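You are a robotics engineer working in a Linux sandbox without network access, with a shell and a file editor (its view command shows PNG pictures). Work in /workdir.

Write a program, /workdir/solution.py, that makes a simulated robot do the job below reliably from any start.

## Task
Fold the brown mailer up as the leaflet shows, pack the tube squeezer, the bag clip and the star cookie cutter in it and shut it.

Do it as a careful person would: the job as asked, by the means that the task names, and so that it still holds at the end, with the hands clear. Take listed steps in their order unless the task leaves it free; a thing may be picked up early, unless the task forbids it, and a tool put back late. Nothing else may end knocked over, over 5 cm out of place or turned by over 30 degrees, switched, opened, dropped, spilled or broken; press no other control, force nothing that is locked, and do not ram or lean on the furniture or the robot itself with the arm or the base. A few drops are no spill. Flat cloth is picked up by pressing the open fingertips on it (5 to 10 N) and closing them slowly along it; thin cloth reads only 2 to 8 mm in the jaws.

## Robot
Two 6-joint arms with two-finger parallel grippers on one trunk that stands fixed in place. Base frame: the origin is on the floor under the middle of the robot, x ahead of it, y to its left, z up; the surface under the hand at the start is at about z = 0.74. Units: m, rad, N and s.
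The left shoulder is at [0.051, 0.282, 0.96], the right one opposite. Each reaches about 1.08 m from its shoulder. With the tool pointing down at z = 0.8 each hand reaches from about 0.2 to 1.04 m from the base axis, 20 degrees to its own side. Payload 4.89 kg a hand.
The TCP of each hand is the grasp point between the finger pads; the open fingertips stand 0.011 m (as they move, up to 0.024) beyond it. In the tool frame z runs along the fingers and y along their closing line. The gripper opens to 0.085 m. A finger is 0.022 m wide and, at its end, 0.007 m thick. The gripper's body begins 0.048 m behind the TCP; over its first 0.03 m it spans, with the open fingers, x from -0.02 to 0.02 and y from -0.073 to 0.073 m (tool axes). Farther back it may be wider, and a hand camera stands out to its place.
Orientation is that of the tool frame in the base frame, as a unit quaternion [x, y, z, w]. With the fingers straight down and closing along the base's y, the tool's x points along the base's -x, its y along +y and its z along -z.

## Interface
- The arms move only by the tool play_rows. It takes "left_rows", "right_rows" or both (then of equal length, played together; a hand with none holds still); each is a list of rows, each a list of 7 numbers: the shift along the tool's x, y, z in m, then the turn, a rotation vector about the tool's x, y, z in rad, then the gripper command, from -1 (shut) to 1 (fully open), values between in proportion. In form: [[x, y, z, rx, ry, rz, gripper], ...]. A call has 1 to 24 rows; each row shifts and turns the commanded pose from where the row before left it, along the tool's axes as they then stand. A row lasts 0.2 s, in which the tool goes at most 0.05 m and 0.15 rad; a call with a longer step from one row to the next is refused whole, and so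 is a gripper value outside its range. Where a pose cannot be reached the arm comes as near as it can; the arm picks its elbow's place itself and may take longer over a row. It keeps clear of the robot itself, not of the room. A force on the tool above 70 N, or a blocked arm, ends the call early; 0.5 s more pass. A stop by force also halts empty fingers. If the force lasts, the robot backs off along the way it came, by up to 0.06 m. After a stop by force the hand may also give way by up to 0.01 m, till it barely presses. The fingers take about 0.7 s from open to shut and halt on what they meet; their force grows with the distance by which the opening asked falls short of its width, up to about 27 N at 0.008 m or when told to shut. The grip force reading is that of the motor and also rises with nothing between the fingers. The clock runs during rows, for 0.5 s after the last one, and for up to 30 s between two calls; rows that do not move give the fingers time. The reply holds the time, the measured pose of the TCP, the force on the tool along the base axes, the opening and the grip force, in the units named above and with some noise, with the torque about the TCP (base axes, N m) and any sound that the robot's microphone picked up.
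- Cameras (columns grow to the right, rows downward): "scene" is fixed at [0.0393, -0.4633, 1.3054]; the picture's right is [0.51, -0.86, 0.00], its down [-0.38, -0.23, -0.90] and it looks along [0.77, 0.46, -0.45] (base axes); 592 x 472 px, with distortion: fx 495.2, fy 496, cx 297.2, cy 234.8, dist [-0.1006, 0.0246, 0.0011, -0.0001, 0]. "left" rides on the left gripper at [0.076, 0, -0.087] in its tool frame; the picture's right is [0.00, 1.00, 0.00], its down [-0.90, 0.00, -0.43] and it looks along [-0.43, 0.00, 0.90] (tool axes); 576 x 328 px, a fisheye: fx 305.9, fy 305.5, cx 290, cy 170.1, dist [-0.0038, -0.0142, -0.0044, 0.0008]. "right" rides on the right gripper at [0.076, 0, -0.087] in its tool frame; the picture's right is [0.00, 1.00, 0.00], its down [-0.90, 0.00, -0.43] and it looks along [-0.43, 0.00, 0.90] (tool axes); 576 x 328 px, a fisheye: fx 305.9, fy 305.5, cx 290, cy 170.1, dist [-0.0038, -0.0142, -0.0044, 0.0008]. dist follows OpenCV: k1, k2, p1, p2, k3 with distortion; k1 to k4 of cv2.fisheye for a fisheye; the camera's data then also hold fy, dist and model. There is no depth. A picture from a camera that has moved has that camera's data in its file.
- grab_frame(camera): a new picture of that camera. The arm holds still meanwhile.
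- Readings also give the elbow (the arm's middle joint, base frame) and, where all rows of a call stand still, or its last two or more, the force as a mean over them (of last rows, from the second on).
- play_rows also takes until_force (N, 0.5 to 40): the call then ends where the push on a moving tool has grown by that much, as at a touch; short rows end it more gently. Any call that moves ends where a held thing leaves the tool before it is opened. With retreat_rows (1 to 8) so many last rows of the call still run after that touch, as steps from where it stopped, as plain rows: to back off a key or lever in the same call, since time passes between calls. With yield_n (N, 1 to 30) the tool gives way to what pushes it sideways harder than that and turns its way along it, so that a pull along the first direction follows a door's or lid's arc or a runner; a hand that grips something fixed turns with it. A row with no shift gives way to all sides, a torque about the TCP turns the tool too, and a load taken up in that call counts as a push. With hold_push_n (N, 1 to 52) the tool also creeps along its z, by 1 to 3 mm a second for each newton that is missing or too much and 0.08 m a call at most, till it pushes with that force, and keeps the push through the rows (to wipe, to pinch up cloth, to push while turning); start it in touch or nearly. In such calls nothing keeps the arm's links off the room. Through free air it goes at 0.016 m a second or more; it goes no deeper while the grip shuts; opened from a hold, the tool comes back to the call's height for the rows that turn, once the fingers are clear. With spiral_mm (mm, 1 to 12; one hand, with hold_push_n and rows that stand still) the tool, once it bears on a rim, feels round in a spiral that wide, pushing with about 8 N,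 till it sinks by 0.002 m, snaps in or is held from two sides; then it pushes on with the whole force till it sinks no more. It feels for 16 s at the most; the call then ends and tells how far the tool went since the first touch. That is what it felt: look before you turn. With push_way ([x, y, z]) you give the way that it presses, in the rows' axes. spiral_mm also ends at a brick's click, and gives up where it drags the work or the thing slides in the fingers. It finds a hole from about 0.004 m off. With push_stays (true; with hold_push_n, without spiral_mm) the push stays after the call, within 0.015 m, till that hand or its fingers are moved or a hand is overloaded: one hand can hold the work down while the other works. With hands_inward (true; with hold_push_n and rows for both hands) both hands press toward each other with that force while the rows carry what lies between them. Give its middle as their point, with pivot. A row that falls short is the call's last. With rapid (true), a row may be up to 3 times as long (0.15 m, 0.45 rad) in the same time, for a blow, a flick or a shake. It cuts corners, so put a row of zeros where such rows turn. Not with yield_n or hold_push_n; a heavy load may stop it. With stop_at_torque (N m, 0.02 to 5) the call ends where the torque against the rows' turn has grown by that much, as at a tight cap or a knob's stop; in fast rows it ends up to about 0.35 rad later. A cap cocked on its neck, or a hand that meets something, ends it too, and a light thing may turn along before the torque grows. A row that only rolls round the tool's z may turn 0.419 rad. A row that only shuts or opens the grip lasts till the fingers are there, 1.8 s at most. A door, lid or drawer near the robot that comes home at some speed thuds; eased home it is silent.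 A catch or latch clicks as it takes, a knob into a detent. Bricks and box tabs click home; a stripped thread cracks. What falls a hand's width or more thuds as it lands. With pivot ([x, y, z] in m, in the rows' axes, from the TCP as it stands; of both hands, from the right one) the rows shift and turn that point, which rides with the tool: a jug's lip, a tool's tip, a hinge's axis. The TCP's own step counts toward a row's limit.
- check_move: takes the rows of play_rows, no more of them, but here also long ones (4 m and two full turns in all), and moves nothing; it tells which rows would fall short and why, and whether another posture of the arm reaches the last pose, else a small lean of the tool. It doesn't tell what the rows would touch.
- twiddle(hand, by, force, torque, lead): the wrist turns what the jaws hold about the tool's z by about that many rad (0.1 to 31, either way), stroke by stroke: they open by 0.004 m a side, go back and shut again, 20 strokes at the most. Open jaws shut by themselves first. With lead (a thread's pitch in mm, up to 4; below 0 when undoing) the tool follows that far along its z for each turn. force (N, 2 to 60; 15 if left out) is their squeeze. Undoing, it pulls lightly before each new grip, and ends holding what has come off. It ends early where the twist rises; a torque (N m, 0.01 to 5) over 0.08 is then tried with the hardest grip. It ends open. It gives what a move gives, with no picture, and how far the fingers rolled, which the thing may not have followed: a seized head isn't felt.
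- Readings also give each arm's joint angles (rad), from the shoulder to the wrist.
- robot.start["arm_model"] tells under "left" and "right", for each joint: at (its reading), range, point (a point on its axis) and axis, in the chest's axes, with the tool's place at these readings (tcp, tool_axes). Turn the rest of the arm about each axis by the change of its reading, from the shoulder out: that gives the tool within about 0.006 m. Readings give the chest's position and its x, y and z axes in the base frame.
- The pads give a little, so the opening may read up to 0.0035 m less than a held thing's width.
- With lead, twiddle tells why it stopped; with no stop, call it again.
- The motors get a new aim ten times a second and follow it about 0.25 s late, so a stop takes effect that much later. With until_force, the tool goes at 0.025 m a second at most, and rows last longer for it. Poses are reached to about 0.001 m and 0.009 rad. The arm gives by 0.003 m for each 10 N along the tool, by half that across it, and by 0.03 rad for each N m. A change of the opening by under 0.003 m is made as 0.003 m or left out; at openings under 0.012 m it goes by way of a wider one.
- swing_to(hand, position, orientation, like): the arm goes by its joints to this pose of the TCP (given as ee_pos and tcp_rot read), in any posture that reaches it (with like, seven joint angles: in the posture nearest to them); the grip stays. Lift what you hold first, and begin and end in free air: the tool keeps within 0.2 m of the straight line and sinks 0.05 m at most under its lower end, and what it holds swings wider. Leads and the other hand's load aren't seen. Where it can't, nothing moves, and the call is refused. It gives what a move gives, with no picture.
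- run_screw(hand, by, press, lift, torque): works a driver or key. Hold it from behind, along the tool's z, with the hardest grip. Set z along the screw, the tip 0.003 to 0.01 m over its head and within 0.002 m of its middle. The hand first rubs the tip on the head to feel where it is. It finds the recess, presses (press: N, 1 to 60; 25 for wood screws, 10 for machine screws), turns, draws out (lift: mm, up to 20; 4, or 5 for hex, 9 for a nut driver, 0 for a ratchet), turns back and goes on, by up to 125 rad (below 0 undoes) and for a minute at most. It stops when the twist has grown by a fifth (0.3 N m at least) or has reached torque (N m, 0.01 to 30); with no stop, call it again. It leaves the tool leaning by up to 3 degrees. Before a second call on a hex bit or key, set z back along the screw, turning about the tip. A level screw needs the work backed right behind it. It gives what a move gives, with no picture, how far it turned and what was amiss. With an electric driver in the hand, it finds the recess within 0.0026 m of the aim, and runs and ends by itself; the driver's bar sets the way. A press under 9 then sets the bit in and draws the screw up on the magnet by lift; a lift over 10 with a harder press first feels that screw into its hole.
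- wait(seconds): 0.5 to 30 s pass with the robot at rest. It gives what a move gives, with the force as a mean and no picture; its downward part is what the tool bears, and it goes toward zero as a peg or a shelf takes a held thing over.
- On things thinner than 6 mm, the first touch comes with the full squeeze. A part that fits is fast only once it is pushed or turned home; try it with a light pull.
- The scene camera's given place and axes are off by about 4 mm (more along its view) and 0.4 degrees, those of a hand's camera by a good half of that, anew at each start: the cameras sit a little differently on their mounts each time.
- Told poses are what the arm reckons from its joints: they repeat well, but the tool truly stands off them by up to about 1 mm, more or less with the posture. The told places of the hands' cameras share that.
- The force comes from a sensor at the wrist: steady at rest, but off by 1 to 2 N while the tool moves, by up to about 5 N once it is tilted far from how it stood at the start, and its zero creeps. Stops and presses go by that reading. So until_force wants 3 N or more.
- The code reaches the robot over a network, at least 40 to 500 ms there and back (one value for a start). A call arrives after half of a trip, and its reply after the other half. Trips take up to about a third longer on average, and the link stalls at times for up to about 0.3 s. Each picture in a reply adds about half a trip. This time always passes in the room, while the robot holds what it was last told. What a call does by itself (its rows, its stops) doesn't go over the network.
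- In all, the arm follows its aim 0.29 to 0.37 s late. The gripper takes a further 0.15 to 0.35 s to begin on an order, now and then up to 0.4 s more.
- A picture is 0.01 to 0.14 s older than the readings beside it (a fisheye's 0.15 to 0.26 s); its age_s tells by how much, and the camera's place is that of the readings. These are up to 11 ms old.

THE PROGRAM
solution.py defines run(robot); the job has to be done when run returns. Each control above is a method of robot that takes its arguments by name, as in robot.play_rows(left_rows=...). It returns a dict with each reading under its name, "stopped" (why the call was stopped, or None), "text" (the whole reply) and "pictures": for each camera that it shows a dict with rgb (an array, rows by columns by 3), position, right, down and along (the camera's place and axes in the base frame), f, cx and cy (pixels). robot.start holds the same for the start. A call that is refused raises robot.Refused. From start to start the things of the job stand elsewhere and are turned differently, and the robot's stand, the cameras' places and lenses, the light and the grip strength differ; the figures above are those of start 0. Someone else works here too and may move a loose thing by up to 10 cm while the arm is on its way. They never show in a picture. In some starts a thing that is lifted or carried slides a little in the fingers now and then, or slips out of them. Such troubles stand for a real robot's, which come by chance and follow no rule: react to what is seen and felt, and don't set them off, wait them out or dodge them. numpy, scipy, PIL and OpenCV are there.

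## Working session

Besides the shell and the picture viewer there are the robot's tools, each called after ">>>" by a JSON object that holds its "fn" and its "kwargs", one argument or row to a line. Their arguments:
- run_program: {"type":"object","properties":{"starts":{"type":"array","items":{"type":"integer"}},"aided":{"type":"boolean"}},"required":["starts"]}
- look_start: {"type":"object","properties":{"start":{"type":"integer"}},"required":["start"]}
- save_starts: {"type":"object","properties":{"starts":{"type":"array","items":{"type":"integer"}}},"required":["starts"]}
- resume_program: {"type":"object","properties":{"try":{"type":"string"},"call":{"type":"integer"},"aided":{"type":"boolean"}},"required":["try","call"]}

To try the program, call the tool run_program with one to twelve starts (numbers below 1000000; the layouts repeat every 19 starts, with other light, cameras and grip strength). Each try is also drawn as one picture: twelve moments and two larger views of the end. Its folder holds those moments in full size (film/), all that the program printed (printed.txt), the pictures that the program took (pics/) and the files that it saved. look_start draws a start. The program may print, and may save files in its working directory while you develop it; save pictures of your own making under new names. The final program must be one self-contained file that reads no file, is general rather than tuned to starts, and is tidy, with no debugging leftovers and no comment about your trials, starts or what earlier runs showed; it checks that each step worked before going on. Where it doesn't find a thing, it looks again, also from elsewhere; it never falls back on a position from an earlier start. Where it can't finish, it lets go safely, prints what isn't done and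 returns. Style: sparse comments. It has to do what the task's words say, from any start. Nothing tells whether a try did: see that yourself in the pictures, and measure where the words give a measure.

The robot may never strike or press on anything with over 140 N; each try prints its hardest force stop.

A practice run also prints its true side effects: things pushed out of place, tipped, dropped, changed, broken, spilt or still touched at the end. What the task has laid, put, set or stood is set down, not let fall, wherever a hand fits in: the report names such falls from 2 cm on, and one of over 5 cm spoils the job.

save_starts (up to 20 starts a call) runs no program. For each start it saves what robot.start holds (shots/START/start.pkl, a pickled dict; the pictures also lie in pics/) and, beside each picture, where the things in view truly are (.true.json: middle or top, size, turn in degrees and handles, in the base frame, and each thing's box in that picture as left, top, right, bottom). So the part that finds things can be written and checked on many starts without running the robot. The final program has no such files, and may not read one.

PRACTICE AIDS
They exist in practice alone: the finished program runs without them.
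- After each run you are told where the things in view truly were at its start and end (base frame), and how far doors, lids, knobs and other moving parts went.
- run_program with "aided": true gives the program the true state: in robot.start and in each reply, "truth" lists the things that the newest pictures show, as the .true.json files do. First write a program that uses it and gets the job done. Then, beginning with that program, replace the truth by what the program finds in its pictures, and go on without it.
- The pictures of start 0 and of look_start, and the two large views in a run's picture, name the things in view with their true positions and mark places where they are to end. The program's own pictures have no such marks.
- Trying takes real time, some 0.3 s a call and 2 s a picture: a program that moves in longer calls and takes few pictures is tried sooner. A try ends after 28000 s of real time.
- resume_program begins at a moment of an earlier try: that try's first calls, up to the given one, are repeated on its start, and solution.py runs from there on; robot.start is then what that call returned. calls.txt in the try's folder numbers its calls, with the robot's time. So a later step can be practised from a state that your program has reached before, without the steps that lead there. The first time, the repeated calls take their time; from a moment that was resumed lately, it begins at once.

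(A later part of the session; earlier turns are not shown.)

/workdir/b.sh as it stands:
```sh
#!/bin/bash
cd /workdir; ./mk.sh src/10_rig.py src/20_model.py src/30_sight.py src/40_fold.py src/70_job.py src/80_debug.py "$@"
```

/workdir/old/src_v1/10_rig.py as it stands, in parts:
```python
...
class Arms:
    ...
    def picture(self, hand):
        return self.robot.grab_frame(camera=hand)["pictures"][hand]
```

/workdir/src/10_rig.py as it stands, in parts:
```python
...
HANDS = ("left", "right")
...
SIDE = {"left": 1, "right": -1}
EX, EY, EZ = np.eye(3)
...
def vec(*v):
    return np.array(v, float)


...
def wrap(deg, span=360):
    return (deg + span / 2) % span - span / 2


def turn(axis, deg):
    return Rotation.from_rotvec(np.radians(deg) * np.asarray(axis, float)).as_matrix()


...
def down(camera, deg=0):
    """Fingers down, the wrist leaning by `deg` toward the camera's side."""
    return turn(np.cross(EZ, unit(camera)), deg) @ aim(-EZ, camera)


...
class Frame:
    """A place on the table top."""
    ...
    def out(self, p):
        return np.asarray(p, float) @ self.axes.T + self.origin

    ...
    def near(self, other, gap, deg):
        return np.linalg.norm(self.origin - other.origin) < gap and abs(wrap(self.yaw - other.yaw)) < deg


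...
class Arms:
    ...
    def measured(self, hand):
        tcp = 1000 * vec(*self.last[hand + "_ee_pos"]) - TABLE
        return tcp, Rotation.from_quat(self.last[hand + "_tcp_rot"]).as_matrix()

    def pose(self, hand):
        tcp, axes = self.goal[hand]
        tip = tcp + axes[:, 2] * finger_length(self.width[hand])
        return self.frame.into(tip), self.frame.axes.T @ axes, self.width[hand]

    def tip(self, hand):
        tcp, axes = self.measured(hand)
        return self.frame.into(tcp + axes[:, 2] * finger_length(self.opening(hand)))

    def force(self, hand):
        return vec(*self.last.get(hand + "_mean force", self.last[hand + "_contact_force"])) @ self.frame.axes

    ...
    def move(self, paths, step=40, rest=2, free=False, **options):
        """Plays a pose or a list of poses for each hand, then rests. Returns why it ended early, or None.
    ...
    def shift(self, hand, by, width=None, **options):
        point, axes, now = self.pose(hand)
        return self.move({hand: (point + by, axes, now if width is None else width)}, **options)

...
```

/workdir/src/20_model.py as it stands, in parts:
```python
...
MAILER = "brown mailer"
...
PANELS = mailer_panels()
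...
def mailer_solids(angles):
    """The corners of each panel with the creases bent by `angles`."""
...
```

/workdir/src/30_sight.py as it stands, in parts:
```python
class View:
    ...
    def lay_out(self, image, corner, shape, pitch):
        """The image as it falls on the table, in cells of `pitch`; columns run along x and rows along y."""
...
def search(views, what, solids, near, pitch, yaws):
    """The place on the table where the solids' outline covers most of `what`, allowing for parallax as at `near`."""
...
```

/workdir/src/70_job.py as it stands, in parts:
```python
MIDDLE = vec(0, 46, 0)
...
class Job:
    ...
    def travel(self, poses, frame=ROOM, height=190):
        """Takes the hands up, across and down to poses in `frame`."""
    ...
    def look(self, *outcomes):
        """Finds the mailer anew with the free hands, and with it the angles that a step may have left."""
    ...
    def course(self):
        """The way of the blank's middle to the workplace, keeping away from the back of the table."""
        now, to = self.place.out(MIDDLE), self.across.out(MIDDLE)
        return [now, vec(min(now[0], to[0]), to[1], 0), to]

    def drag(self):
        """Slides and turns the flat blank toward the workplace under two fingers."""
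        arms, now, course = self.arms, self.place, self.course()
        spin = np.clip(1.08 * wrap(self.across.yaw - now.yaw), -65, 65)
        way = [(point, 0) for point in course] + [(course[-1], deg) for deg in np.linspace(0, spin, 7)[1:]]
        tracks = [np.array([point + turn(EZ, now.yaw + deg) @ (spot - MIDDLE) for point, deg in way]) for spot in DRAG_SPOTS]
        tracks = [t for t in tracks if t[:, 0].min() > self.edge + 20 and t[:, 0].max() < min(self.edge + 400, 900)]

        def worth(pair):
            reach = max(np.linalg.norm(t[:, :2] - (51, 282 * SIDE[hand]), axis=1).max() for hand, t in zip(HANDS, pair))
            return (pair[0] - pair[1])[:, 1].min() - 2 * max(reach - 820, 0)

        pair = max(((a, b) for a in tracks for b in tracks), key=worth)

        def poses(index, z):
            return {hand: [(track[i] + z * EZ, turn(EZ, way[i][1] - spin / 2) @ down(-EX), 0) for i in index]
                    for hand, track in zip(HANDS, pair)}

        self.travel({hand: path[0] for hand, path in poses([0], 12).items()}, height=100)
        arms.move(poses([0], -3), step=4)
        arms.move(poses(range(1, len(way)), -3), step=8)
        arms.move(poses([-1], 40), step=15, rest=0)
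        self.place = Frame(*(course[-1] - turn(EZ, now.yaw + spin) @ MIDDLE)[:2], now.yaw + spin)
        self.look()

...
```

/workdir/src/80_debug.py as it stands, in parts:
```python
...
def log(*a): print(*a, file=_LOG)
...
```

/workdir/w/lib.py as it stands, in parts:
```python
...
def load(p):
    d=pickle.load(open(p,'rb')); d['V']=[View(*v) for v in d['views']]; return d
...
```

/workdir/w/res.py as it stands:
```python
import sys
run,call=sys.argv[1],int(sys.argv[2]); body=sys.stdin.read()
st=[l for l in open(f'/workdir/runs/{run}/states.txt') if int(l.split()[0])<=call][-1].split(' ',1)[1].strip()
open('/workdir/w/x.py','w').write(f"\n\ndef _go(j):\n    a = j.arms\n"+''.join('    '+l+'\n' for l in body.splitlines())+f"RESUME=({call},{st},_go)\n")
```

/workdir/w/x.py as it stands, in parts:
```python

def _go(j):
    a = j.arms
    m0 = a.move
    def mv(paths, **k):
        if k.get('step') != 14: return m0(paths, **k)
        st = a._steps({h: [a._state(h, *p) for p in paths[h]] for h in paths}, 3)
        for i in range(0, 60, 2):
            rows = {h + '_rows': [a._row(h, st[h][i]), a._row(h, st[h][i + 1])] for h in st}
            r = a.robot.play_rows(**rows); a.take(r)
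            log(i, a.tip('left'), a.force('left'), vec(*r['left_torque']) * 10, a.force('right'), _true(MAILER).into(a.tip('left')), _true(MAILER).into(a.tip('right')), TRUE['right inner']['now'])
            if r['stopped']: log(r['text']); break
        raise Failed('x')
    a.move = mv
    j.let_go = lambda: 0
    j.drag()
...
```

```bash
cd /workdir/w; grep -H EDGE ../runs/04*_start*/log.txt ../runs/038*/log.txt ../runs/035*/log.txt | sed 's/.*start//; s/.log.txt:EDGE//' | awk '{print $1%19, $2}' | sort -n -u -k1,1 | tr '\n' ';'; echo; cat > t7.py <<'E'
from lib import *
import json,glob,re
EDGE={}
for f in glob.glob('/workdir/runs/0[34]*_start*/log.txt'):
    m=re.search(r'EDGE (\d+)',open(f).read())
    if m: EDGE[int(re.search(r'start(\d+)',f)[1])%19]=int(m[1])
P=[s[:len(s)//2] for n,s in zip(PANELS,mailer_solids({})) if not n.endswith('top')]
NM=[n for n in PANELS if not n.endswith('top')]
for s in range(19):
    T={}
    for c in ('scene','left','right'): T.update({t['name']:t for t in json.load(open(f'/workdir/shots/{s}/pics/000_{c}.true.json'))['things']})
    m=T[MAILER]; now=Frame(1000*m['centre'][0],1000*m['centre'][1],m['yaw']); edge=EDGE[s]
    across=Frame(max(edge+150,540),100,0); o=f'{s} e{edge}'
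    for k in range(4):
        if now.near(across,25,6): break
        a,to=now.out(MIDDLE),across.out(MIDDLE); course=[a,vec(min(a[0],to[0]),to[1],0),to]
        spin=np.clip(1.08*wrap(across.yaw-now.yaw),-65,65)
        way=[(p,0) for p in course]+[(course[-1],d) for d in np.linspace(0,spin,7)[1:]]
        C=[np.array([p+(pan-MIDDLE)@turn(EZ,now.yaw+d).T for p,d in way]) for pan in P]
        tr=[(c.mean(1),c[...,0].min()-edge,n) for c,n in zip(C,NM)]
        tr=[t for t in tr if t[0][:,0].max()<edge+400]
        rc=lambda pair:max(np.linalg.norm(t[0][:,:2]-(51,282*SIDE[h]),axis=1).max() for h,t in zip(HANDS,pair))
        sep=lambda p:(p[0][0]-p[1][0])[:,1].min()
        p=max(((a,b) for a in tr for b in tr if min(a[1],b[1])>8),key=lambda p:sep(p)-2*max(rc(p)-820,0))
        o+=f' | sep {sep(p):.0f} r {rc(p):.0f} m {min(p[0][1],p[1][1]):.0f} {p[0][2][-6:]},{p[1][2][-6:]}'
        y=now.yaw+spin/1.08; now=Frame(*(course[-1]-turn(EZ,y)@MIDDLE)[:2],y)
    print(o)
E
python3 t7.py
```

```text
0 558.0;1 410.0;2 360.0;3 508.0;4 460.0;5 358.0;6 510.0;7 360.0;8 358.0;9 406.0;10 410.0;11 558.0;12 410.0;13 508.0;14 356.0;15 458.0;16 458.0;17 410.0;18 510.0;
0 e562 | sep 181 r 860 m 75 ck ear,ck ear | sep 276 r 842 m 57 flap,nt ear
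1 e410 | sep 228 r 666 m 52 t wing,front
2 e360 | sep 250 r 618 m 9 t wing,nt ear | sep 334 r 677 m 97 flap,nt ear
3 e508 | sep 158 r 826 m 58 ck ear,ck ear | sep 308 r 790 m 59 flap,nt ear
4 e458 | sep 268 r 772 m 18 t wing, inner | sep 330 r 743 m 61 flap,nt ear
5 e358 | sep 259 r 647 m 17 ck ear, inner | sep 305 r 683 m 91 flap,nt ear
6 e510 | sep 216 r 794 m 56 t wing, outer | sep 334 r 786 m 67 flap,nt ear
7 e360 | sep 309 r 684 m 46  inner, inner | sep 217 r 607 m 33 t wing,nt ear
8 e358 | sep 275 r 704 m 79 t wing, inner | sep 333 r 679 m 96 flap,nt ear
9 e410 | sep 211 r 817 m 102 nt ear, outer | sep 232 r 693 m 51 ck ear,nt ear | sep 246 r 526 m 9 lid,nt ear
10 e408 | sep 282 r 707 m 32 t wing, inner | sep 332 r 696 m 63 flap,nt ear
11 e560 | sep 254 r 813 m 25 t wing,nt ear | sep 331 r 725 m 34 flap,front
12 e410 | sep 337 r 738 m 70 flap,nt ear
13 e508 | sep 216 r 808 m 56  outer,t wing | sep 265 r 784 m 15 t wing, inner | sep 328 r 789 m 61 flap,nt ear
14 e356 | sep 259 r 644 m 41  inner,ck ear | sep 257 r 624 m 43 t wing,nt ear | sep 335 r 676 m 101 flap,nt ear
15 e458 | sep 211 r 812 m 24 ck ear, outer | sep 227 r 728 m 50 t wing,front
16 e458 | sep 251 r 721 m 23 t wing,nt ear | sep 337 r 735 m 70 flap,nt ear
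17 e410 | sep 217 r 757 m 54 lid,nt ear
18 e508 | sep 226 r 834 m 49 t wing,front
```

```bash
cd /workdir/w; cat > t8.py <<'E'
from lib import *
out=[]
for p in sys.argv[1:]:
    d=load(p); v=d['V'][0]
    im=v.lay_out(v.picture['rgb'],vec(330,100),(450,400),1)[...,::-1].copy()
    for x in range(400,730,100): cv2.line(im,(x-330,0),(x-330,8),(0,0,255)); cv2.putText(im,str(x),(x-345,20),0,.4,(0,0,255))
    for y in range(200,550,100): cv2.line(im,(0,y-100),(8,y-100),(0,0,255)); cv2.putText(im,str(y),(10,y-96),0,.4,(0,0,255))
    out.append(im)
cv2.imwrite('a.png',np.hstack(out))
E
ls ../runs/043_start28/*box.pkl | head -5; ls ../runs/035_start1/*box.pkl | head -4;  python3 t8.py ../runs/043_start28/v015_box.pkl ../runs/043_start28/v016_box.pkl $(ls ../runs/035_start1/*box.pkl | sed -n 2,3p)
```

```text
../runs/043_start28/v001_box.pkl
../runs/043_start28/v005_box.pkl
../runs/043_start28/v015_box.pkl
../runs/043_start28/v016_box.pkl
../runs/043_start28/v017_box.pkl
../runs/035_start1/v001_box.pkl
../runs/035_start1/v009_box.pkl
../runs/035_start1/v010_box.pkl
../runs/035_start1/v011_box.pkl
```

View /workdir/w/a.png

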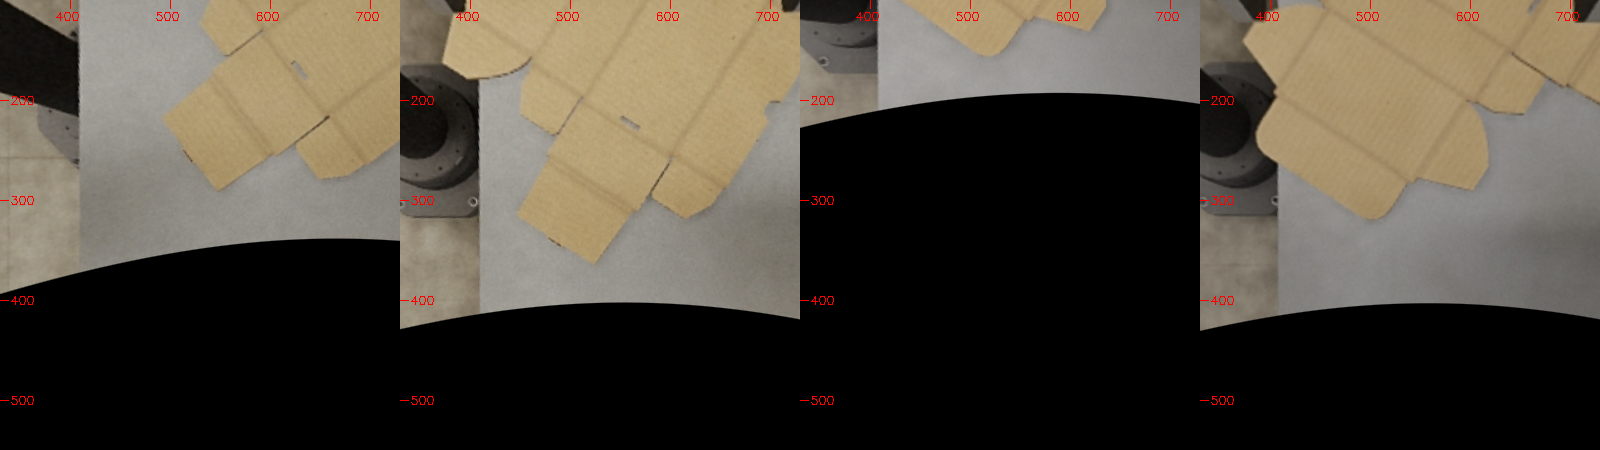

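```bash
cd /workdir; grep -n "LOOK" runs/043_start28/log.txt | sed -n 3p | cut -c1-100; python3 - <<'E'
def sub(f,a,b):
    s=open(f).read(); assert s.count(a)==1,(f,a,s.count(a)); open(f,'w').write(s.replace(a,b))
J='src/70_job.py'
sub(J,'''        arms.move(poses([0], -3), step=4)
        arms.move(poses(range(1, len(way)), -3), step=8)
        arms.move(poses([-1], 40), step=15, rest=0)
''','''        arms.move(poses([0], -1.5), step=4)
        arms.move(poses(range(1, len(way)), -1.5), step=5, until_force=25)
        arms.move({hand: (arms.pose(hand)[0] + 40 * EZ, *arms.pose(hand)[1:]) for hand in HANDS}, step=15, rest=0)
''')
E
python3 w/res.py 043_start28 55 <<'E'
j.look(); j.drag(); j.drag(); j.drag()
E
./b.sh w/x.py
```

```text
62:LOOK 54 v015 ok miss[0.024, 0.017] cpu0.1 at[700.2 118.3]143.0 err[0.2 1.1]0.0
built
```

>>> {"fn": "resume_program", "kwargs": {
  "try": "043_start28",
  "call": 55,
  "aided": true
}}

```text
start 28: the program ran to its end; ended at 169 s after 30 calls; force stops 0; side effects: none; picture: runs/044_start28/film.png
truly, at the start (base frame, m): brown mailer middle [0.701, 0.119, 0.741], turned 143.0 degrees; tube squeezer middle [0.616, -0.274, 0.748], turned 8.0 degrees; brown mailer inside top [0.699, 0.116, 0.743], turned 143.0 degrees; bag clip middle [0.861, 0.299, 0.748], turned -26.0 degrees; star cookie cutter middle [0.541, 0.358, 0.748], turned -160.0 degrees; brown mailer tuck flap middle [0.554, -0.073, 0.741], turned to -0.0 degrees (shut 90.0, open 0.0); brown mailer lid middle [0.601, -0.012, 0.741], turned to -0.0 degrees (shut 90.0, open 0.0); brown mailer left lid wing middle [0.685, -0.075, 0.741], turned to 0.0 degrees (shut 90.0, open 0.0); brown mailer right lid wing middle [0.518, 0.052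, 0.741], turned to 0.0 degrees (shut 90.0, open 0.0); brown mailer right inner wall middle [0.547, 0.237, 0.741], turned to -0.0 degrees (shut 90.0, open 0.0); brown mailer right front ear middle [0.661, 0.252, 0.741], turned to -0.0 degrees (shut 90.0, open 0.0); brown mailer right wall top middle [0.574, 0.216, 0.741], turned to -0.0 degrees (shut 90.0, open 0.0); brown mailer back wall middle [0.651, 0.053, 0.741], turned to -0.0 degrees (shut 90.0, open 0.0); brown mailer right outer wall middle [0.601, 0.195, 0.741], turned to -0.0 degrees (shut 90.0, open 0.0); brown mailer left back ear middle [0.741, -0.014, 0.741], turned to 0.0 degrees (shut 90.0, open 0.0); brown mailer right back ear middle [0.562, 0.123, 0.741], turned to 0.0 degrees (shut 90.0, open 0.0)
truly, at the end (base frame, m): brown mailer middle [0.594, 0.175, 0.742], turned 129.0 degrees; tube squeezer middle [0.616, -0.274, 0.748], turned 8.0 degrees; brown mailer inside top [0.591, 0.173, 0.743], turned 129.0 degrees; bag clip middle [0.482, 0.52, 0.748], turned 0.0 degrees; star cookie cutter middle [0.601, 0.526, 0.748], turned -143.0 degrees; brown mailer left lid wing middle [0.531, -0.009, 0.742], turned to 0.2 degrees (shut 90.0, open 0.0); brown mailer right outer wall middle [0.516, 0.273, 0.742], turned to 0.0 degrees (shut 90.0, open 0.0); brown mailer right front ear middle [0.588, 0.314, 0.742], turned to 0.0 degrees (shut 90.0, open 0.0); brown mailer left back ear middle [0.6, 0.036, 0.741], turned to 0.0 degrees (shut 90.0, open 0.0); brown mailer right wall top middle [0.494, 0.3, 0.742], turned to -0.1 degrees (shut 90.0, open 0.0); brown mailer right inner wall middle [0.473, 0.327, 0.741], turned to 0.1 degrees (shut 90.0, open 0.0); brown mailer lid middle [0.465, 0.073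, 0.742], turned to 0.0 degrees (shut 90.0, open 0.0); brown mailer front wall middle [0.659, 0.227, 0.742], turned to 0.1 degrees (shut 90.0, open 0.0); brown mailer back wall middle [0.529, 0.123, 0.742], turned to -0.0 degrees (shut 90.0, open 0.0); brown mailer right back ear middle [0.46, 0.212, 0.742], turned to 0.0 degrees (shut 90.0, open 0.0); brown mailer left outer wall middle [0.672, 0.077, 0.742], turned to 0.0 degrees (shut 90.0, open 0.0)
truly, parts that move: brown mailer tuck flap turns from 90 (shut) to 0 (open) degrees: -0 at the start, -0 to -0 on the way, -0 at the end; brown mailer lid turns from 90 (shut) to 0 (open) degrees: -0 at the start, -0 to -0 on the way, 0 at the end; brown mailer left lid wing turns from 90 (shut) to 0 (open) degrees: 0 at the start, 0 to 0.2 on the way, 0.2 at the end; brown mailer right lid wing turns from 90 (shut) to 0 (open) degrees: 0 at the start, 0 to 0 on the way, 0 at the end; brown mailer right inner wall turns from 90 (shut) to 0 (open) degrees: -0 at the start, -0 to 0.2 on the way, 0.1 at the end; brown mailer right front ear turns from 90 (shut) to 0 (open) degrees: -0 at the start, -0 to -0 on the way, 0 at the end; brown mailer right wall top turns from 90 (shut) to 0 (open) degrees: -0 at the start, -0.2 to -0 on the way, -0.1 at the end; brown mailer back wall turns from 90 (shut) to 0 (open) degrees: -0 at the start, -0 to -0 on the way, -0 at the end
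end 85 167.8
```

```bash
cd /workdir; grep -v "watch" runs/044_start28/log.txt | cut -c1-200; ls runs/044_start28/pics | tail -5
```

```text
LOOK 59 v001 ok miss[0.026, 0.017] cpu0.1 at[700.4 118.2]143.0 err[-0.  1.]0.0
61 112s travel:708<drag l[547.1 233.8  13. ] F[0 0 0] w0 r[739.9 -12.2  12.1] F[0 0 0] w0
62 114s drag:969<_go l[548.7 232.7   2.3] F[-3  1 10] w0 r[740.2 -12.    2.7] F[-2  0  6] w0
  NOTE 64 ["stopped in row 10 (left hand): the force on the tool changed by as much as was asked; the commanded pose now lies on the row's line, as far along as the tool got"]
64 123s drag:970<_go l[446.3 304.7   2.6] F[0 1 1] w0 r[616.5  47.1   2.9] F[0 0 0] w0 mailer@607,167,138
65 124s drag:971<_go l[445.3 305.4  42.1] F[0 0 0] w0 r[616.3  46.8  42.5] F[0 0 0] w0
LOOK 68 v002 BAD miss[0.341, 0.262] cpu0.3 at[601.  136.5]78.0 err[-15.5  27. ]-61.0
LOOK 69 v003 ok any miss[0.02, 0.017] cpu0.3 at[606.3 166. ]138.8 err[-0.2  1.2]-0.2
70 137s travel:708<drag l[464.  289.8  11.5] F[0 0 0] w0 r[637.3  34.3  12.1] F[0 1 0] w0
71 139s drag:969<_go l[463.5 291.    2.7] F[-2  1  9] w0 r[636.4  33.8   2.5] F[-2  0  7] w0
  NOTE 72 ["stopped in row 10 (left hand): the force on the tool changed by as much as was asked; the commanded pose now lies on the row's line, as far along as the tool got"]
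72 142s drag:970<_go l[450.4 308.6   2.8] F[0 0 1] w0 r[614.4  46.1   2.8] F[-1  1  0] w0 mailer@591,178,137
73 143s drag:971<_go l[450.7 308.9  42.5] F[0 0 0] w0 r[614.8  46.   42.1] F[0 0 0] w0
LOOK 76 v004 BAD miss[0.32, 0.253] cpu0.2 at[600.2 133.2]73.8 err[-36.6  25.8]-63.2
LOOK 77 v005 ok any miss[0.022, 0.018] cpu0.3 at[590.8 176.6]137.0 err[-0.1  0.5]-0.0
78 156s travel:708<drag l[451.7 305.5  12.5] F[0 0 0] w0 r[616.9  42.5  12.3] F[0 1 0] w0
79 158s drag:969<_go l[452.  306.8   2.4] F[-3  1 12] w0 r[617.1  42.4   2.3] F[-1  0  7] w0
  NOTE 80 ["stopped in row 12 (left hand): the force on the tool changed by as much as was asked; the commanded pose now lies on the row's line, as far along as the tool got"]
80 161s drag:970<_go l[476.4 324.4   2.8] F[0 0 1] w0 r[599.2  39.3   2.7] F[-1  0  1] w0 mailer@594,175,128
81 162s drag:971<_go l[476.  324.   42.1] F[0 0 0] w0 r[598.8  39.1  42.4] F[-1  0  1] w0
LOOK 84 v006 BAD miss[0.37, 0.33] cpu0.2 at[599.7 131.8]72.0 err[-37.2  22.7]-57.0
LOOK 85 v007 ok any miss[0.021, 0.018] cpu0.3 at[593.2 173.9]128.7 err[-0.3  1.3]-0.3
105_left.png
106_right.json
106_right.png
107_scene.json
107_scene.png
```

```bash
cd /workdir; python3 w/res.py 044_start28 77 <<'E'
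j.look(); now=j.place; c=now.out(MIDDLE)
def P(deg,z): return {h:(c+turn(EZ,now.yaw+deg)@(s-MIDDLE)+z*EZ, turn(EZ,deg+32)@down(-EX),0) for h,s in zip(HANDS,(vec(190,0,0),vec(-110,80,0)))}
j.travel(P(0,12),height=100); a.move(P(0,-1.5),step=4)
for d in np.arange(-1,-22,-1.):
    a.move(P(d,-1.5),step=4,rest=0)
    log('   T',np.round(a.last['left_torque'],2),np.round(a.last['left_joint angles'],3),a.last['left_gripper_width'],a.last['left_finger_force'],np.round(Rotation.from_matrix(a.measured('left')[1]@a.goal['left'][1].T).as_rotvec()*57.3,1))
E
sed -i 's/^def _go(j):/def _go(j):\n    np.set_printoptions(precision=3)/' w/x.py; ./b.sh w/x.py; sed -n 1,100p runs/044_start28/calls.txt | sed -n '75,80p'
```

```text
built
75 149.0 s grab_frame
76 149.4 s grab_frame
77 150.1 s grab_frame
78 155.8 s play_rows
79 157.9 s play_rows
80 161.0 s play_rows
```

>>> {"fn": "resume_program", "kwargs": {
  "try": "044_start28",
  "call": 77,
  "aided": true
}}

```text
start 28: the program ran to its end; ended at 184 s after 28 calls; force stops 0; side effects: post mailer left back ear is still touched; post mailer right inner is still touched; picture: runs/045_start28/film.png
truly, at the start (base frame, m): brown mailer middle [0.701, 0.119, 0.741], turned 143.0 degrees; tube squeezer middle [0.616, -0.274, 0.748], turned 8.0 degrees; brown mailer inside top [0.699, 0.116, 0.743], turned 143.0 degrees; bag clip middle [0.861, 0.299, 0.748], turned -26.0 degrees; star cookie cutter middle [0.541, 0.358, 0.748], turned -160.0 degrees; brown mailer tuck flap middle [0.554, -0.073, 0.741], turned to -0.0 degrees (shut 90.0, open 0.0); brown mailer lid middle [0.601, -0.012, 0.741], turned to -0.0 degrees (shut 90.0, open 0.0); brown mailer left lid wing middle [0.685, -0.075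, 0.741], turned to 0.0 degrees (shut 90.0, open 0.0); brown mailer right lid wing middle [0.518, 0.052, 0.741], turned to 0.0 degrees (shut 90.0, open 0.0); brown mailer right inner wall middle [0.547, 0.237, 0.741], turned to -0.0 degrees (shut 90.0, open 0.0); brown mailer right front ear middle [0.661, 0.252, 0.741], turned to -0.0 degrees (shut 90.0, open 0.0); brown mailer right wall top middle [0.574, 0.216, 0.741], turned to -0.0 degrees (shut 90.0, open 0.0); brown mailer back wall middle [0.651, 0.053, 0.741], turned to -0.0 degrees (shut 90.0, open 0.0); brown mailer right outer wall middle [0.601, 0.195, 0.741], turned to -0.0 degrees (shut 90.0, open 0.0); brown mailer left back ear middle [0.741, -0.014, 0.741], turned to 0.0 degrees (shut 90.0, open 0.0); brown mailer right back ear middle [0.562, 0.123, 0.741], turned to 0.0 degrees (shut 90.0, open 0.0)
truly, at the end (base frame, m): brown mailer middle [0.601, 0.166, 0.742], turned 118.0 degrees; tube squeezer middle [0.616, -0.274, 0.748], turned 8.0 degrees; brown mailer inside top [0.598, 0.164, 0.743], turned 118.0 degrees; bag clip middle [0.482, 0.52, 0.748], turned 0.0 degrees; star cookie cutter middle [0.601, 0.526, 0.748], turned -143.0 degrees; brown mailer left back ear middle [0.583, 0.028, 0.741], turned to -0.0 degrees (shut 90.0, open 0.0); brown mailer right inner wall middle [0.509, 0.336, 0.741], turned to 0.3 degrees (shut 90.0, open 0.0); brown mailer right wall top middle [0.525, 0.306, 0.741], turned to -0.3 degrees (shut 90.0, open 0.0); brown mailer right outer wall middle [0.542, 0.276, 0.742], turned to -0.0 degrees (shut 90.0, open 0.0); brown mailer left lid wing middle [0.507, -0.005, 0.742], turned to 0.2 degrees (shut 90.0, open 0.0); brown mailer left outer wall middle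 [0.661, 0.056, 0.742], turned to 0.0 degrees (shut 90.0, open 0.0); brown mailer left wall top middle [0.677, 0.025, 0.742], turned to -0.0 degrees (shut 90.0, open 0.0); brown mailer right front ear middle [0.619, 0.304, 0.742], turned to 0.0 degrees (shut 90.0, open 0.0); brown mailer back wall middle [0.528, 0.126, 0.741], turned to -0.0 degrees (shut 90.0, open 0.0); brown mailer right back ear middle [0.476, 0.226, 0.742], turned to 0.0 degrees (shut 90.0, open 0.0); brown mailer left inner wall middle [0.694, -0.005, 0.742], turned to -0.0 degrees (shut 90.0, open 0.0)
truly, parts that move: brown mailer tuck flap turns from 90 (shut) to 0 (open) degrees: -0 at the start, -0 to -0 on the way, -0 at the end; brown mailer lid turns from 90 (shut) to 0 (open) degrees: -0 at the start, -0 to -0 on the way, 0 at the end; brown mailer left lid wing turns from 90 (shut) to 0 (open) degrees: 0 at the start, 0 to 0.2 on the way, 0.2 at the end; brown mailer right lid wing turns from 90 (shut) to 0 (open) degrees: 0 at the start, 0 to 0 on the way, 0 at the end; brown mailer right inner wall turns from 90 (shut) to 0 (open) degrees: -0 at the start, -0 to 0.6 on the way, 0.3 at the end; brown mailer right front ear turns from 90 (shut) to 0 (open) degrees: -0 at the start, -0 to -0 on the way, 0 at the end; brown mailer right wall top turns from 90 (shut) to 0 (open) degrees: -0 at the start, -0.5 to -0 on the way, -0.3 at the end; brown mailer back wall turns from 90 (shut) to 0 (open) degrees: -0 at the start, -0 to -0 on the way, -0 at the end
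end 105 184.2
```

```bash
cd /workdir; grep -v "watch" runs/045_start28/log.txt | sed 's/_go:[0-9]*<run//; s/  */ /g' | cut -c1-170
```

```text
LOOK 81 v001 ok miss[0.021, 0.018] cpu0.1 at[590.698 176.496]137.0 err[-0.123 0.575]-0.0
83 159s travel:708<_go l[452.293 304.747 12.564] F[0 0 0] w0 r[616.327 43.28 12.664] F[0 1 0] w0
84 161s l[452.16 305.667 2.264] F[-2 -2 11] w0 r[617.227 42.68 2.564] F[-3 -1 8] w0
85 162s l[454.139 307.36 2.464] F[-4 -3 12] w0 r[616.561 42.346 2.365] F[2 2 7] w0 mailer@592,178,136
 T [-0.11 0.02 0.02] [-0.059 0.302 0. 2.419 2.721 1.566 0.483] 0.0 17.4 [-0.3 -0.1 0.1]
86 163s l[456.753 308.987 2.464] F[-4 -3 12] w0 r[614.968 41.419 2.264] F[3 2 7] w0 mailer@593,177,135
 T [-0.03 0.01 -0.02] [-0.059 0.305 0. 2.409 2.71 1.571 0.464] 0.0 18.0 [-0. 0.1 0. ]
87 164s l[459.418 311.329 2.364] F[-4 -2 12] w0 r[612.91 40.555 2.265] F[1 1 8] w0
 T [-0.05 0.04 0.03] [-0.066 0.309 0. 2.403 2.707 1.567 0.442] 0.0 17.8 [-0.2 0.2 0.1]
88 166s l[462.853 312.988 2.564] F[-4 0 12] w0 r[611.718 39.629 2.464] F[3 1 8] w0 mailer@594,176,134
 T [-0.09 0.04 0.01] [-0.068 0.312 0. 2.396 2.707 1.571 0.424] 0.0 18.0 [-0. 0.1 0.1]
89 167s l[465.67 314.319 2.564] F[-5 -2 13] w0 r[609.883 38.57 2.464] F[3 2 7] w0
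 T [-0.05 0.01 0. ] [-0.072 0.316 0. 2.388 2.7 1.569 0.401] 0.0 18.0 [-0.2 0.3 0.1]
90 168s l[467.958 316.364 2.464] F[-5 -3 13] w0 r[607.378 37.691 2.464] F[1 2 8] w0 mailer@594,175,132
 T [-0.08 -0.01 0.02] [-0.077 0.319 0. 2.386 2.707 1.569 0.379] 0.0 18.0 [-0.1 -0.1 0.1]
91 169s l[471.563 318.042 2.164] F[-5 -2 13] w0 r[606.084 37.068 2.464] F[2 1 8] w0 mailer@595,174,131
 T [-0.03 0.05 0.04] [-0.08 0.323 0. 2.377 2.7 1.567 0.358] 0.0 18.0 [-0.1 0.1 0.1]
92 170s l[474.92 319.405 2.364] F[-5 -2 13] w0 r[604.09 35.94 2.664] F[4 0 7] w0
 T [-0.03 -0.02 -0.01] [-0.084 0.328 0. 2.368 2.695 1.567 0.335] 0.0 18.4 [-0.2 -0. 0. ]
93 171s l[477.972 320.795 2.364] F[-5 -2 12] w0 r[602.562 35.434 2.564] F[3 0 8] w0 mailer@596,173,129
 T [-0.05 0.05 0.09] [-0.087 0.332 0. 2.361 2.691 1.567 0.316] 0.0 17.7 [-0.2 0.1 0.1]
94 172s l[480.971 322.096 2.264] F[-5 -2 13] w0 r[600.443 34.728 2.564] F[ 1 -1 7] w0
 T [-0.06 0. -0.01] [-0.091 0.335 0. 2.354 2.686 1.566 0.295] 0.0 18.3 [-0.2 0.1 0. ]
95 173s l[484.326 323.757 2.464] F[-4 -2 13] w0 r[598.329 33.992 2.365] F[3 1 7] w0 mailer@597,172,127
 T [-0.06 0.03 0.01] [-0.093 0.34 0. 2.347 2.686 1.566 0.274] 0.0 17.7 [-0.3 -0.1 -0. ]
96 174s l[487.478 325.048 2.464] F[-5 -2 14] w0 r[596.791 33.634 2.364] F[2 2 7] w0
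 T [-0.06 0. -0.02] [-0.096 0.344 0. 2.339 2.681 1.566 0.253] 0.0 18.2 [-0.4 0.1 0. ]
97 176s l[490.096 326.132 2.164] F[-5 -1 14] w0 r[594.443 32.724 2.364] F[2 1 8] w0 mailer@598,171,126
 T [-0.03 0.04 0.1 ] [-0.094 0.349 0. 2.328 2.674 1.571 0.239] 0.0 18.2 [0.1 0.2 0.2]
98 177s l[492.956 327.477 2.564] F[-6 -3 15] w0 r[593.039 32.438 2.565] F[1 0 8] w0
 T [-0.09 -0.01 0.06] [-0.098 0.353 0. 2.321 2.669 1.571 0.22 ] 0.0 17.9 [-0.1 0.3 0.2]
99 178s l[496.596 329.014 2.464] F[-3 -2 13] w0 r[590.647 31.588 2.465] F[2 2 8] w0 mailer@599,170,124
 T [-0.09 0.02 0.06] [-0.099 0.358 0. 2.318 2.677 1.573 0.201] 0.0 17.9 [ 0. -0.2 0.1]
100 179s l[499.941 330.255 2.364] F[-5 -1 14] w0 r[589.706 31.331 2.465] F[3 2 8] w0
 T [-0.04 0.05 0.01] [-0.101 0.361 0. 2.307 2.67 1.573 0.182] 0.0 18.1 [ 0.1 -0.1 0.2]
101 180s l[503.094 331.248 2.264] F[-6 -1 13] w0 r[586.938 30.667 2.664] F[3 1 7] w0 mailer@600,169,122
 T [-0.02 0.05 -0.01] [-0.101 0.367 0. 2.297 2.663 1.573 0.162] 0.0 17.8 [0.1 0. 0.1]
102 181s l[505.84 331.99 2.464] F[-6 -1 14] w0 r[585.35 30.17 2.464] F[1 1 8] w0
 T [-0.03 0.03 0.03] [-0.103 0.372 0. 2.29 2.656 1.574 0.145] 0.0 17.8 [0.2 0.1 0.3]
103 182s l[508.998 332.537 2.364] F[-6 -1 14] w0 r[583.241 29.627 2.365] F[2 2 8] w0 mailer@601,167,120
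 T [-0.03 0.04 0.04] [-0.105 0.375 0. 2.279 2.651 1.573 0.124] 0.0 17.8 [0.1 0.2 0.1]
104 183s l[512.438 333.702 2.364] F[-6 0 14] w0 r[581.598 29.072 2.464] F[3 1 8] w0
 T [-0.09 0.08 0.01] [-0.105 0.38 0. 2.274 2.655 1.574 0.106] 0.0 18.4 [ 0.2 -0.1 0.2]
105 184s l[515.995 334.648 2.364] F[-5 -1 14] w0 r[578.941 28.923 2.365] F[3 1 7] w0 mailer@601,166,118
 T [-0.05 0.09 0.01] [-0.106 0.386 0. 2.264 2.648 1.573 0.086] 0.0 17.9 [0.1 0. 0. ]
```

```bash
cd /workdir; sed -i 's/-1.5), step=5, until_force=25)/-1.5), step=3, until_force=25)/' src/70_job.py; python3 w/res.py 043_start28 55 <<'E'
j.look(); j.drag(); j.drag(); j.drag()
E
./b.sh w/x.py
```

```text
built
```

>>> {"fn": "resume_program", "kwargs": {
  "try": "043_start28",
  "call": 55,
  "aided": true
}}

```text
start 28: the program ran to its end; ended at 178 s after 31 calls; force stops 0; side effects: none; picture: runs/046_start28/film.png
truly, at the start (base frame, m): brown mailer middle [0.701, 0.119, 0.741], turned 143.0 degrees; tube squeezer middle [0.616, -0.274, 0.748], turned 8.0 degrees; brown mailer inside top [0.699, 0.116, 0.743], turned 143.0 degrees; bag clip middle [0.861, 0.299, 0.748], turned -26.0 degrees; star cookie cutter middle [0.541, 0.358, 0.748], turned -160.0 degrees; brown mailer tuck flap middle [0.554, -0.073, 0.741], turned to -0.0 degrees (shut 90.0, open 0.0); brown mailer lid middle [0.601, -0.012, 0.741], turned to -0.0 degrees (shut 90.0, open 0.0); brown mailer left lid wing middle [0.685, -0.075, 0.741], turned to 0.0 degrees (shut 90.0, open 0.0); brown mailer right lid wing middle [0.518, 0.052, 0.741], turned to 0.0 degrees (shut 90.0, open 0.0); brown mailer right inner wall middle [0.547, 0.237, 0.741], turned to -0.0 degrees (shut 90.0, open 0.0); brown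 mailer right front ear middle [0.661, 0.252, 0.741], turned to -0.0 degrees (shut 90.0, open 0.0); brown mailer right wall top middle [0.574, 0.216, 0.741], turned to -0.0 degrees (shut 90.0, open 0.0); brown mailer back wall middle [0.651, 0.053, 0.741], turned to -0.0 degrees (shut 90.0, open 0.0); brown mailer right outer wall middle [0.601, 0.195, 0.741], turned to -0.0 degrees (shut 90.0, open 0.0); brown mailer left back ear middle [0.741, -0.014, 0.741], turned to 0.0 degrees (shut 90.0, open 0.0); brown mailer right back ear middle [0.562, 0.123, 0.741], turned to 0.0 degrees (shut 90.0, open 0.0)
truly, at the end (base frame, m): brown mailer middle [0.598, 0.17, 0.742], turned 122.0 degrees; tube squeezer middle [0.616, -0.274, 0.748], turned 8.0 degrees; brown mailer inside top [0.595, 0.168, 0.743], turned 122.0 degrees; bag clip middle [0.482, 0.52, 0.748], turned 0.0 degrees; star cookie cutter middle [0.601, 0.526, 0.748], turned -143.0 degrees; brown mailer right outer wall middle [0.532, 0.276, 0.742], turned to 0.0 degrees (shut 90.0, open 0.0); brown mailer left back ear middle [0.588, 0.031, 0.742], turned to 0.1 degrees (shut 90.0, open 0.0); brown mailer left lid wing middle [0.513, -0.006, 0.742], turned to 0.2 degrees (shut 90.0, open 0.0); brown mailer right wall top middle [0.514, 0.306, 0.742], turned to -0.1 degrees (shut 90.0, open 0.0); brown mailer right front ear middle [0.608, 0.309, 0.742], turned to 0.0 degrees (shut 90.0, open 0.0); brown mailer right inner wall middle [0.496, 0.335, 0.741], turned to 0.1 degrees (shut 90.0, open 0.0); brown mailer right back ear middle [0.469, 0.223, 0.742], turned to 0.0 degrees (shut 90.0, open 0.0); brown mailer left outer wall middle [0.664, 0.064, 0.742], turned to 0.0 degrees (shut 90.0, open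 0.0); brown mailer back wall middle [0.527, 0.126, 0.742], turned to -0.0 degrees (shut 90.0, open 0.0); brown mailer lid middle [0.458, 0.084, 0.742], turned to 0.0 degrees (shut 90.0, open 0.0); brown mailer left wall top middle [0.682, 0.034, 0.742], turned to -0.1 degrees (shut 90.0, open 0.0)
truly, parts that move: brown mailer tuck flap turns from 90 (shut) to 0 (open) degrees: -0 at the start, -0 to -0 on the way, -0 at the end; brown mailer lid turns from 90 (shut) to 0 (open) degrees: -0 at the start, -0 to -0 on the way, 0 at the end; brown mailer left lid wing turns from 90 (shut) to 0 (open) degrees: 0 at the start, 0 to 0.2 on the way, 0.2 at the end; brown mailer right lid wing turns from 90 (shut) to 0 (open) degrees: 0 at the start, 0 to 0 on the way, 0 at the end; brown mailer right inner wall turns from 90 (shut) to 0 (open) degrees: -0 at the start, -0 to 0.2 on the way, 0.1 at the end; brown mailer right front ear turns from 90 (shut) to 0 (open) degrees: -0 at the start, -0 to -0 on the way, 0 at the end; brown mailer right wall top turns from 90 (shut) to 0 (open) degrees: -0 at the start, -0.2 to -0 on the way, -0.1 at the end; brown mailer back wall turns from 90 (shut) to 0 (open) degrees: -0 at the start, -0 to -0 on the way, -0 at the end
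end 86 176.8
```

```bash
cd /workdir; grep -v "watch" runs/046_start28/log.txt | cut -c1-170
```

```text
LOOK 59 v001 ok miss[0.026, 0.017] cpu0.1 at[700.4 118.2]143.0 err[-0.   1.1]0.0
61 112s travel:708<drag l[547.4 233.9  13. ] F[0 0 0] w0 r[740.2 -12.1  12.5] F[0 0 0] w0
62 114s drag:969<_go l[548.1 232.7   2.3] F[-3  2 10] w0 r[740.1 -12.1   2.7] F[-2  0  7] w0
  NOTE 65 ["stopped in row 15 (left hand): the force on the tool changed by as much as was asked; the commanded pose now lies on the row's line, as far along as the tool 
65 130s drag:970<_go l[465.5 319.    2.7] F[0 0 1] w0 r[604.9  42.6   2.5] F[0 0 2] w0 mailer@610,163,132
66 131s drag:971<_go l[464.8 318.7  42.4] F[0 0 0] w0 r[604.7  42.1  42.1] F[0 0 0] w0
LOOK 69 v002 BAD miss[0.364, 0.338] cpu0.2 at[601.  136.5]78.0 err[-13.7  24.4]-54.0
LOOK 70 v003 ok any miss[0.019, 0.017] cpu0.3 at[609.6 161.8]132.4 err[-0.6  1.1]0.4
71 143s travel:708<drag l[481.6 303.   12.2] F[0 0 0] w0 r[737.6  23.   12.3] F[0 0 0] w0
72 145s drag:969<_go l[481.7 301.9   2.5] F[-2  0 11] w0 r[737.1  21.8   2.6] F[-3  1  6] w0
  NOTE 73 ["stopped in row 24 (left hand): the force on the tool changed by as much as was asked; the commanded pose now lies on the row's line, as far along as the tool 
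73 151s drag:970<_go l[491.7 329.9   2.6] F[0 0 2] w0 r[699.3  12.8   2.8] F[0 0 0] w0 mailer@600,169,124
74 153s drag:971<_go l[491.1 330.1  42.2] F[0 0 0] w0 r[698.6  12.6  42.2] F[0 1 0] w0
LOOK 77 v004 BAD miss[0.368, 0.338] cpu0.3 at[598.5 128.3]67.4 err[-32.   23.5]-56.6
LOOK 78 v005 ok any miss[0.02, 0.018] cpu0.3 at[599.8 167.6]124.6 err[-0.3  0.4]0.6
79 165s travel:708<drag l[491.3 323.2  12.6] F[0 0 0] w0 r[708.3  11.5  12.4] F[-1  1  0] w0
80 167s drag:969<_go l[491.1 323.7   2.5] F[-2  0 10] w0 r[708.   11.3   2.4] F[-2 -1  8] w0
  NOTE 81 ["stopped in row 11 (left hand): the force on the tool changed by as much as was asked; the commanded pose now lies on the row's line, as far along as the tool 
81 170s drag:970<_go l[496.  331.6   2.7] F[0 0 1] w0 r[694.3   8.    2.7] F[0 0 1] w0 mailer@598,170,122
82 172s drag:971<_go l[496.3 331.7  42.3] F[0 0 0] w0 r[694.4   8.4  42.1] F[0 0 0] w0
LOOK 85 v006 BAD miss[0.349, 0.35] cpu0.1 at[595.7 122.7]59.6 err[-38.9  27. ]-62.4
LOOK 86 v007 ok any miss[0.02, 0.018] cpu0.3 at[597.3 169. ]121.8 err[-0.5  1.1]-0.2
```

```bash
cd /workdir; python3 w/res.py 044_start28 77 <<'E'
def trial(name,spot,axes,push,step=5):
    j.look(); now=j.place; c=now.out(MIDDLE)
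    def P(deg,z): return {h:(c+turn(EZ,now.yaw+deg)@(s-MIDDLE)+z[h]*EZ, turn(EZ,deg+32)@ax,0) for h,s,ax in zip(HANDS,(spot,vec(-110,80,0)),(axes,down(-EX)))}
    U={h:12 for h in HANDS}; d0=137-now.yaw
    j.travel(P(0,U),height=60); a.move(P(0,{h:0.5 for h in HANDS}),step=4)
    for _ in range(2):
        for h in HANDS: a.shift(h,-.3*(push-a.force(h)[2])*EZ,step=3)
    Z={h:a.pose(h)[0][2] for h in HANDS}
    a.move({h:[P(d,Z)[h] for d in np.linspace(0,d0,5)[1:]] for h in HANDS},step=4)
    f=a.force('left')
    why=a.move({h:[P(d0-d,Z)[h] for d in range(5,26,5)] for h in HANDS},step=step,until_force=15)
    log('RESULT',name,'STOP' if why else 'ok',a.tip('left'),f,a.force('left'))
    a.move({h:(a.pose(h)[0]+40*EZ,*a.pose(h)[1:]) for h in HANDS},step=15,free=True)
    j.place=Frame(*(c-turn(EZ,125)@MIDDLE)[:2],125)
I=vec(190,0,0)
trial('base',I,down(-EX),11)
trial('light',I,down(-EX),4)
trial('rolled',I,down(EY),11)
trial('lean out',I,down(-EX,-15),11)
trial('lean in',I,down(-EX,15),11)
trial('outer',vec(125,0,0),down(-EX),11)
trial('ear',vec(110,-80,0),down(-EX),11)
E
./b.sh w/x.py
```

```text
built
```

>>> {"fn": "resume_program", "kwargs": {
  "try": "044_start28",
  "call": 77,
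  "aided": true
}}

```text
start 28: the program ran to its end; ended at 324 s after 93 calls; force stops 0; side effects: none; picture: runs/047_start28/film.png
truly, at the start (base frame, m): brown mailer middle [0.701, 0.119, 0.741], turned 143.0 degrees; tube squeezer middle [0.616, -0.274, 0.748], turned 8.0 degrees; brown mailer inside top [0.699, 0.116, 0.743], turned 143.0 degrees; bag clip middle [0.861, 0.299, 0.748], turned -26.0 degrees; star cookie cutter middle [0.541, 0.358, 0.748], turned -160.0 degrees; brown mailer tuck flap middle [0.554, -0.073, 0.741], turned to -0.0 degrees (shut 90.0, open 0.0); brown mailer lid middle [0.601, -0.012, 0.741], turned to -0.0 degrees (shut 90.0, open 0.0); brown mailer left lid wing middle [0.685, -0.075, 0.741], turned to 0.0 degrees (shut 90.0, open 0.0); brown mailer right lid wing middle [0.518, 0.052, 0.741], turned to 0.0 degrees (shut 90.0, open 0.0); brown mailer right inner wall middle [0.547, 0.237, 0.741], turned to -0.0 degrees (shut 90.0, open 0.0); brown mailer right front ear middle [0.661, 0.252, 0.741], turned to -0.0 degrees (shut 90.0, open 0.0); brown mailer right wall top middle [0.574, 0.216, 0.741], turned to -0.0 degrees (shut 90.0, open 0.0); brown mailer back wall middle [0.651, 0.053, 0.741], turned to -0.0 degrees (shut 90.0, open 0.0); brown mailer right outer wall middle [0.601, 0.195, 0.741], turned to -0.0 degrees (shut 90.0, open 0.0); brown mailer left back ear middle [0.741, -0.014, 0.741], turned to 0.0 degrees (shut 90.0, open 0.0); brown mailer right back ear middle [0.562, 0.123, 0.741], turned to 0.0 degrees (shut 90.0, open 0.0)
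truly, at the end (base frame, m): brown mailer middle [0.597, 0.177, 0.742], turned 135.0 degrees; tube squeezer middle [0.616, -0.274, 0.748], turned 8.0 degrees; brown mailer inside top [0.594, 0.175, 0.743], turned 135.0 degrees; bag clip middle [0.482, 0.52, 0.748], turned 0.0 degrees; star cookie cutter middle [0.601, 0.526, 0.748], turned -143.0 degrees; brown mailer right front ear middle [0.574, 0.315, 0.741], turned to -0.0 degrees (shut 90.0, open 0.0); brown mailer left back ear middle [0.619, 0.04, 0.741], turned to -0.0 degrees (shut 90.0, open 0.0); brown mailer right outer wall middle [0.508, 0.266, 0.742], turned to 0.0 degrees (shut 90.0, open 0.0); brown mailer left outer wall middle [0.685, 0.089, 0.742], turned to 0.0 degrees (shut 90.0, open 0.0); brown mailer left lid wing middle [0.555, -0.013, 0.742], turned to 0.2 degrees (shut 90.0, open 0.0); brown mailer right wall top middle [0.483, 0.29, 0.742], turned to 0.3 degrees (shut 90.0, open 0.0); brown mailer left wall top middle [0.71, 0.065, 0.742], turned to -0.0 degrees (shut 90.0, open 0.0); brown mailer back wall middle [0.538, 0.118, 0.741], turned to -0.0 degrees (shut 90.0, open 0.0); brown mailer front wall middle [0.655, 0.236, 0.742], turned to -0.0 degrees (shut 90.0, open 0.0); brown mailer right inner wall middle [0.459, 0.314, 0.742], turned to 0.1 degrees (shut 90.0, open 0.0); brown mailer left inner wall middle [0.734, 0.041, 0.742], turned to -0.0 degrees (shut 90.0, open 0.0)
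truly, parts that move: brown mailer tuck flap turns from 90 (shut) to 0 (open) degrees: -0 at the start, -0 to -0 on the way, -0 at the end; brown mailer lid turns from 90 (shut) to 0 (open) degrees: -0 at the start, -0 to -0 on the way, 0 at the end; brown mailer left lid wing turns from 90 (shut) to 0 (open) degrees: 0 at the start, 0 to 0.2 on the way, 0.2 at the end; brown mailer right lid wing turns from 90 (shut) to 0 (open) degrees: 0 at the start, 0 to 0 on the way, 0 at the end; brown mailer right inner wall turns from 90 (shut) to 0 (open) degrees: -0 at the start, -0 to 0.4 on the way, 0.1 at the end; brown mailer right front ear turns from 90 (shut) to 0 (open) degrees: -0 at the start, -0.1 to 0.1 on the way, -0 at the end; brown mailer right wall top turns from 90 (shut) to 0 (open) degrees: -0 at the start, -0.4 to 0.3 on the way, 0.3 at the end; brown mailer back wall turns from 90 (shut) to 0 (open) degrees: -0 at the start, -0 to -0 on the way, -0 at the end
end 170 323.9
```

```bash
cd /workdir; grep "RESULT\|LOOK.*ok\|passed" runs/047_start28/log.txt | cut -c1-130
```

```text
LOOK 81 v001 ok miss[0.021, 0.019] cpu0.1 at[590.7 176.5]137.0 err[-0.1  0.6]0.0
RESULT base STOP [457.1 309.4   2.8] [-2.8  0.4 11. ] [0.2 0.1 0.7]
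LOOK 94 v002 ok miss[0.023, 0.019] cpu0.1 at[592.5 176. ]135.0 err[-0.4  1.1]-0.0
RESULT light STOP [464.3 313.8   2.9] [1.2 0.7 2.8] [0.8 0.6 3.8]
LOOK 107 v003 ok miss[0.021, 0.019] cpu0.1 at[592.  175.2]134.2 err[0.1 1.3]0.2
RESULT rolled STOP [454.1 307.3   2.6] [2.3 2.7 9.8] [ 0.4 -0.1  1. ]
LOOK 120 v004 ok miss[0.023, 0.019] cpu0.1 at[592.2 176. ]135.6 err[-0.1  1.2]0.6
RESULT lean out STOP [462.7 312.7   5.6] [0.7 3.7 7.5] [ 0.  -0.2  0.9]
LOOK 133 v005 ok miss[0.021, 0.019] cpu0.1 at[594.2 175.4]133.6 err[0.1 1. ]0.6
RESULT lean in STOP [456.5 308.2   5.5] [ 3.7  2.9 10.9] [0.6 0.5 2. ]
LOOK 147 v006 ok miss[0.022, 0.019] cpu0.1 at[594.6 176.4]135.2 err[-0.1  0.7]0.2
RESULT outer STOP [507.4 264.7   2.5] [2.4 3.3 9.7] [-0.1  0.3  0.8]
LOOK 160 v007 ok miss[0.022, 0.019] cpu0.1 at[596.1 175.6]134.0 err[0.3 0.9]0.0
RESULT ear STOP [572.9 310.1   2.7] [ 4.   0.9 11.4] [0.3 0.1 1. ]
```

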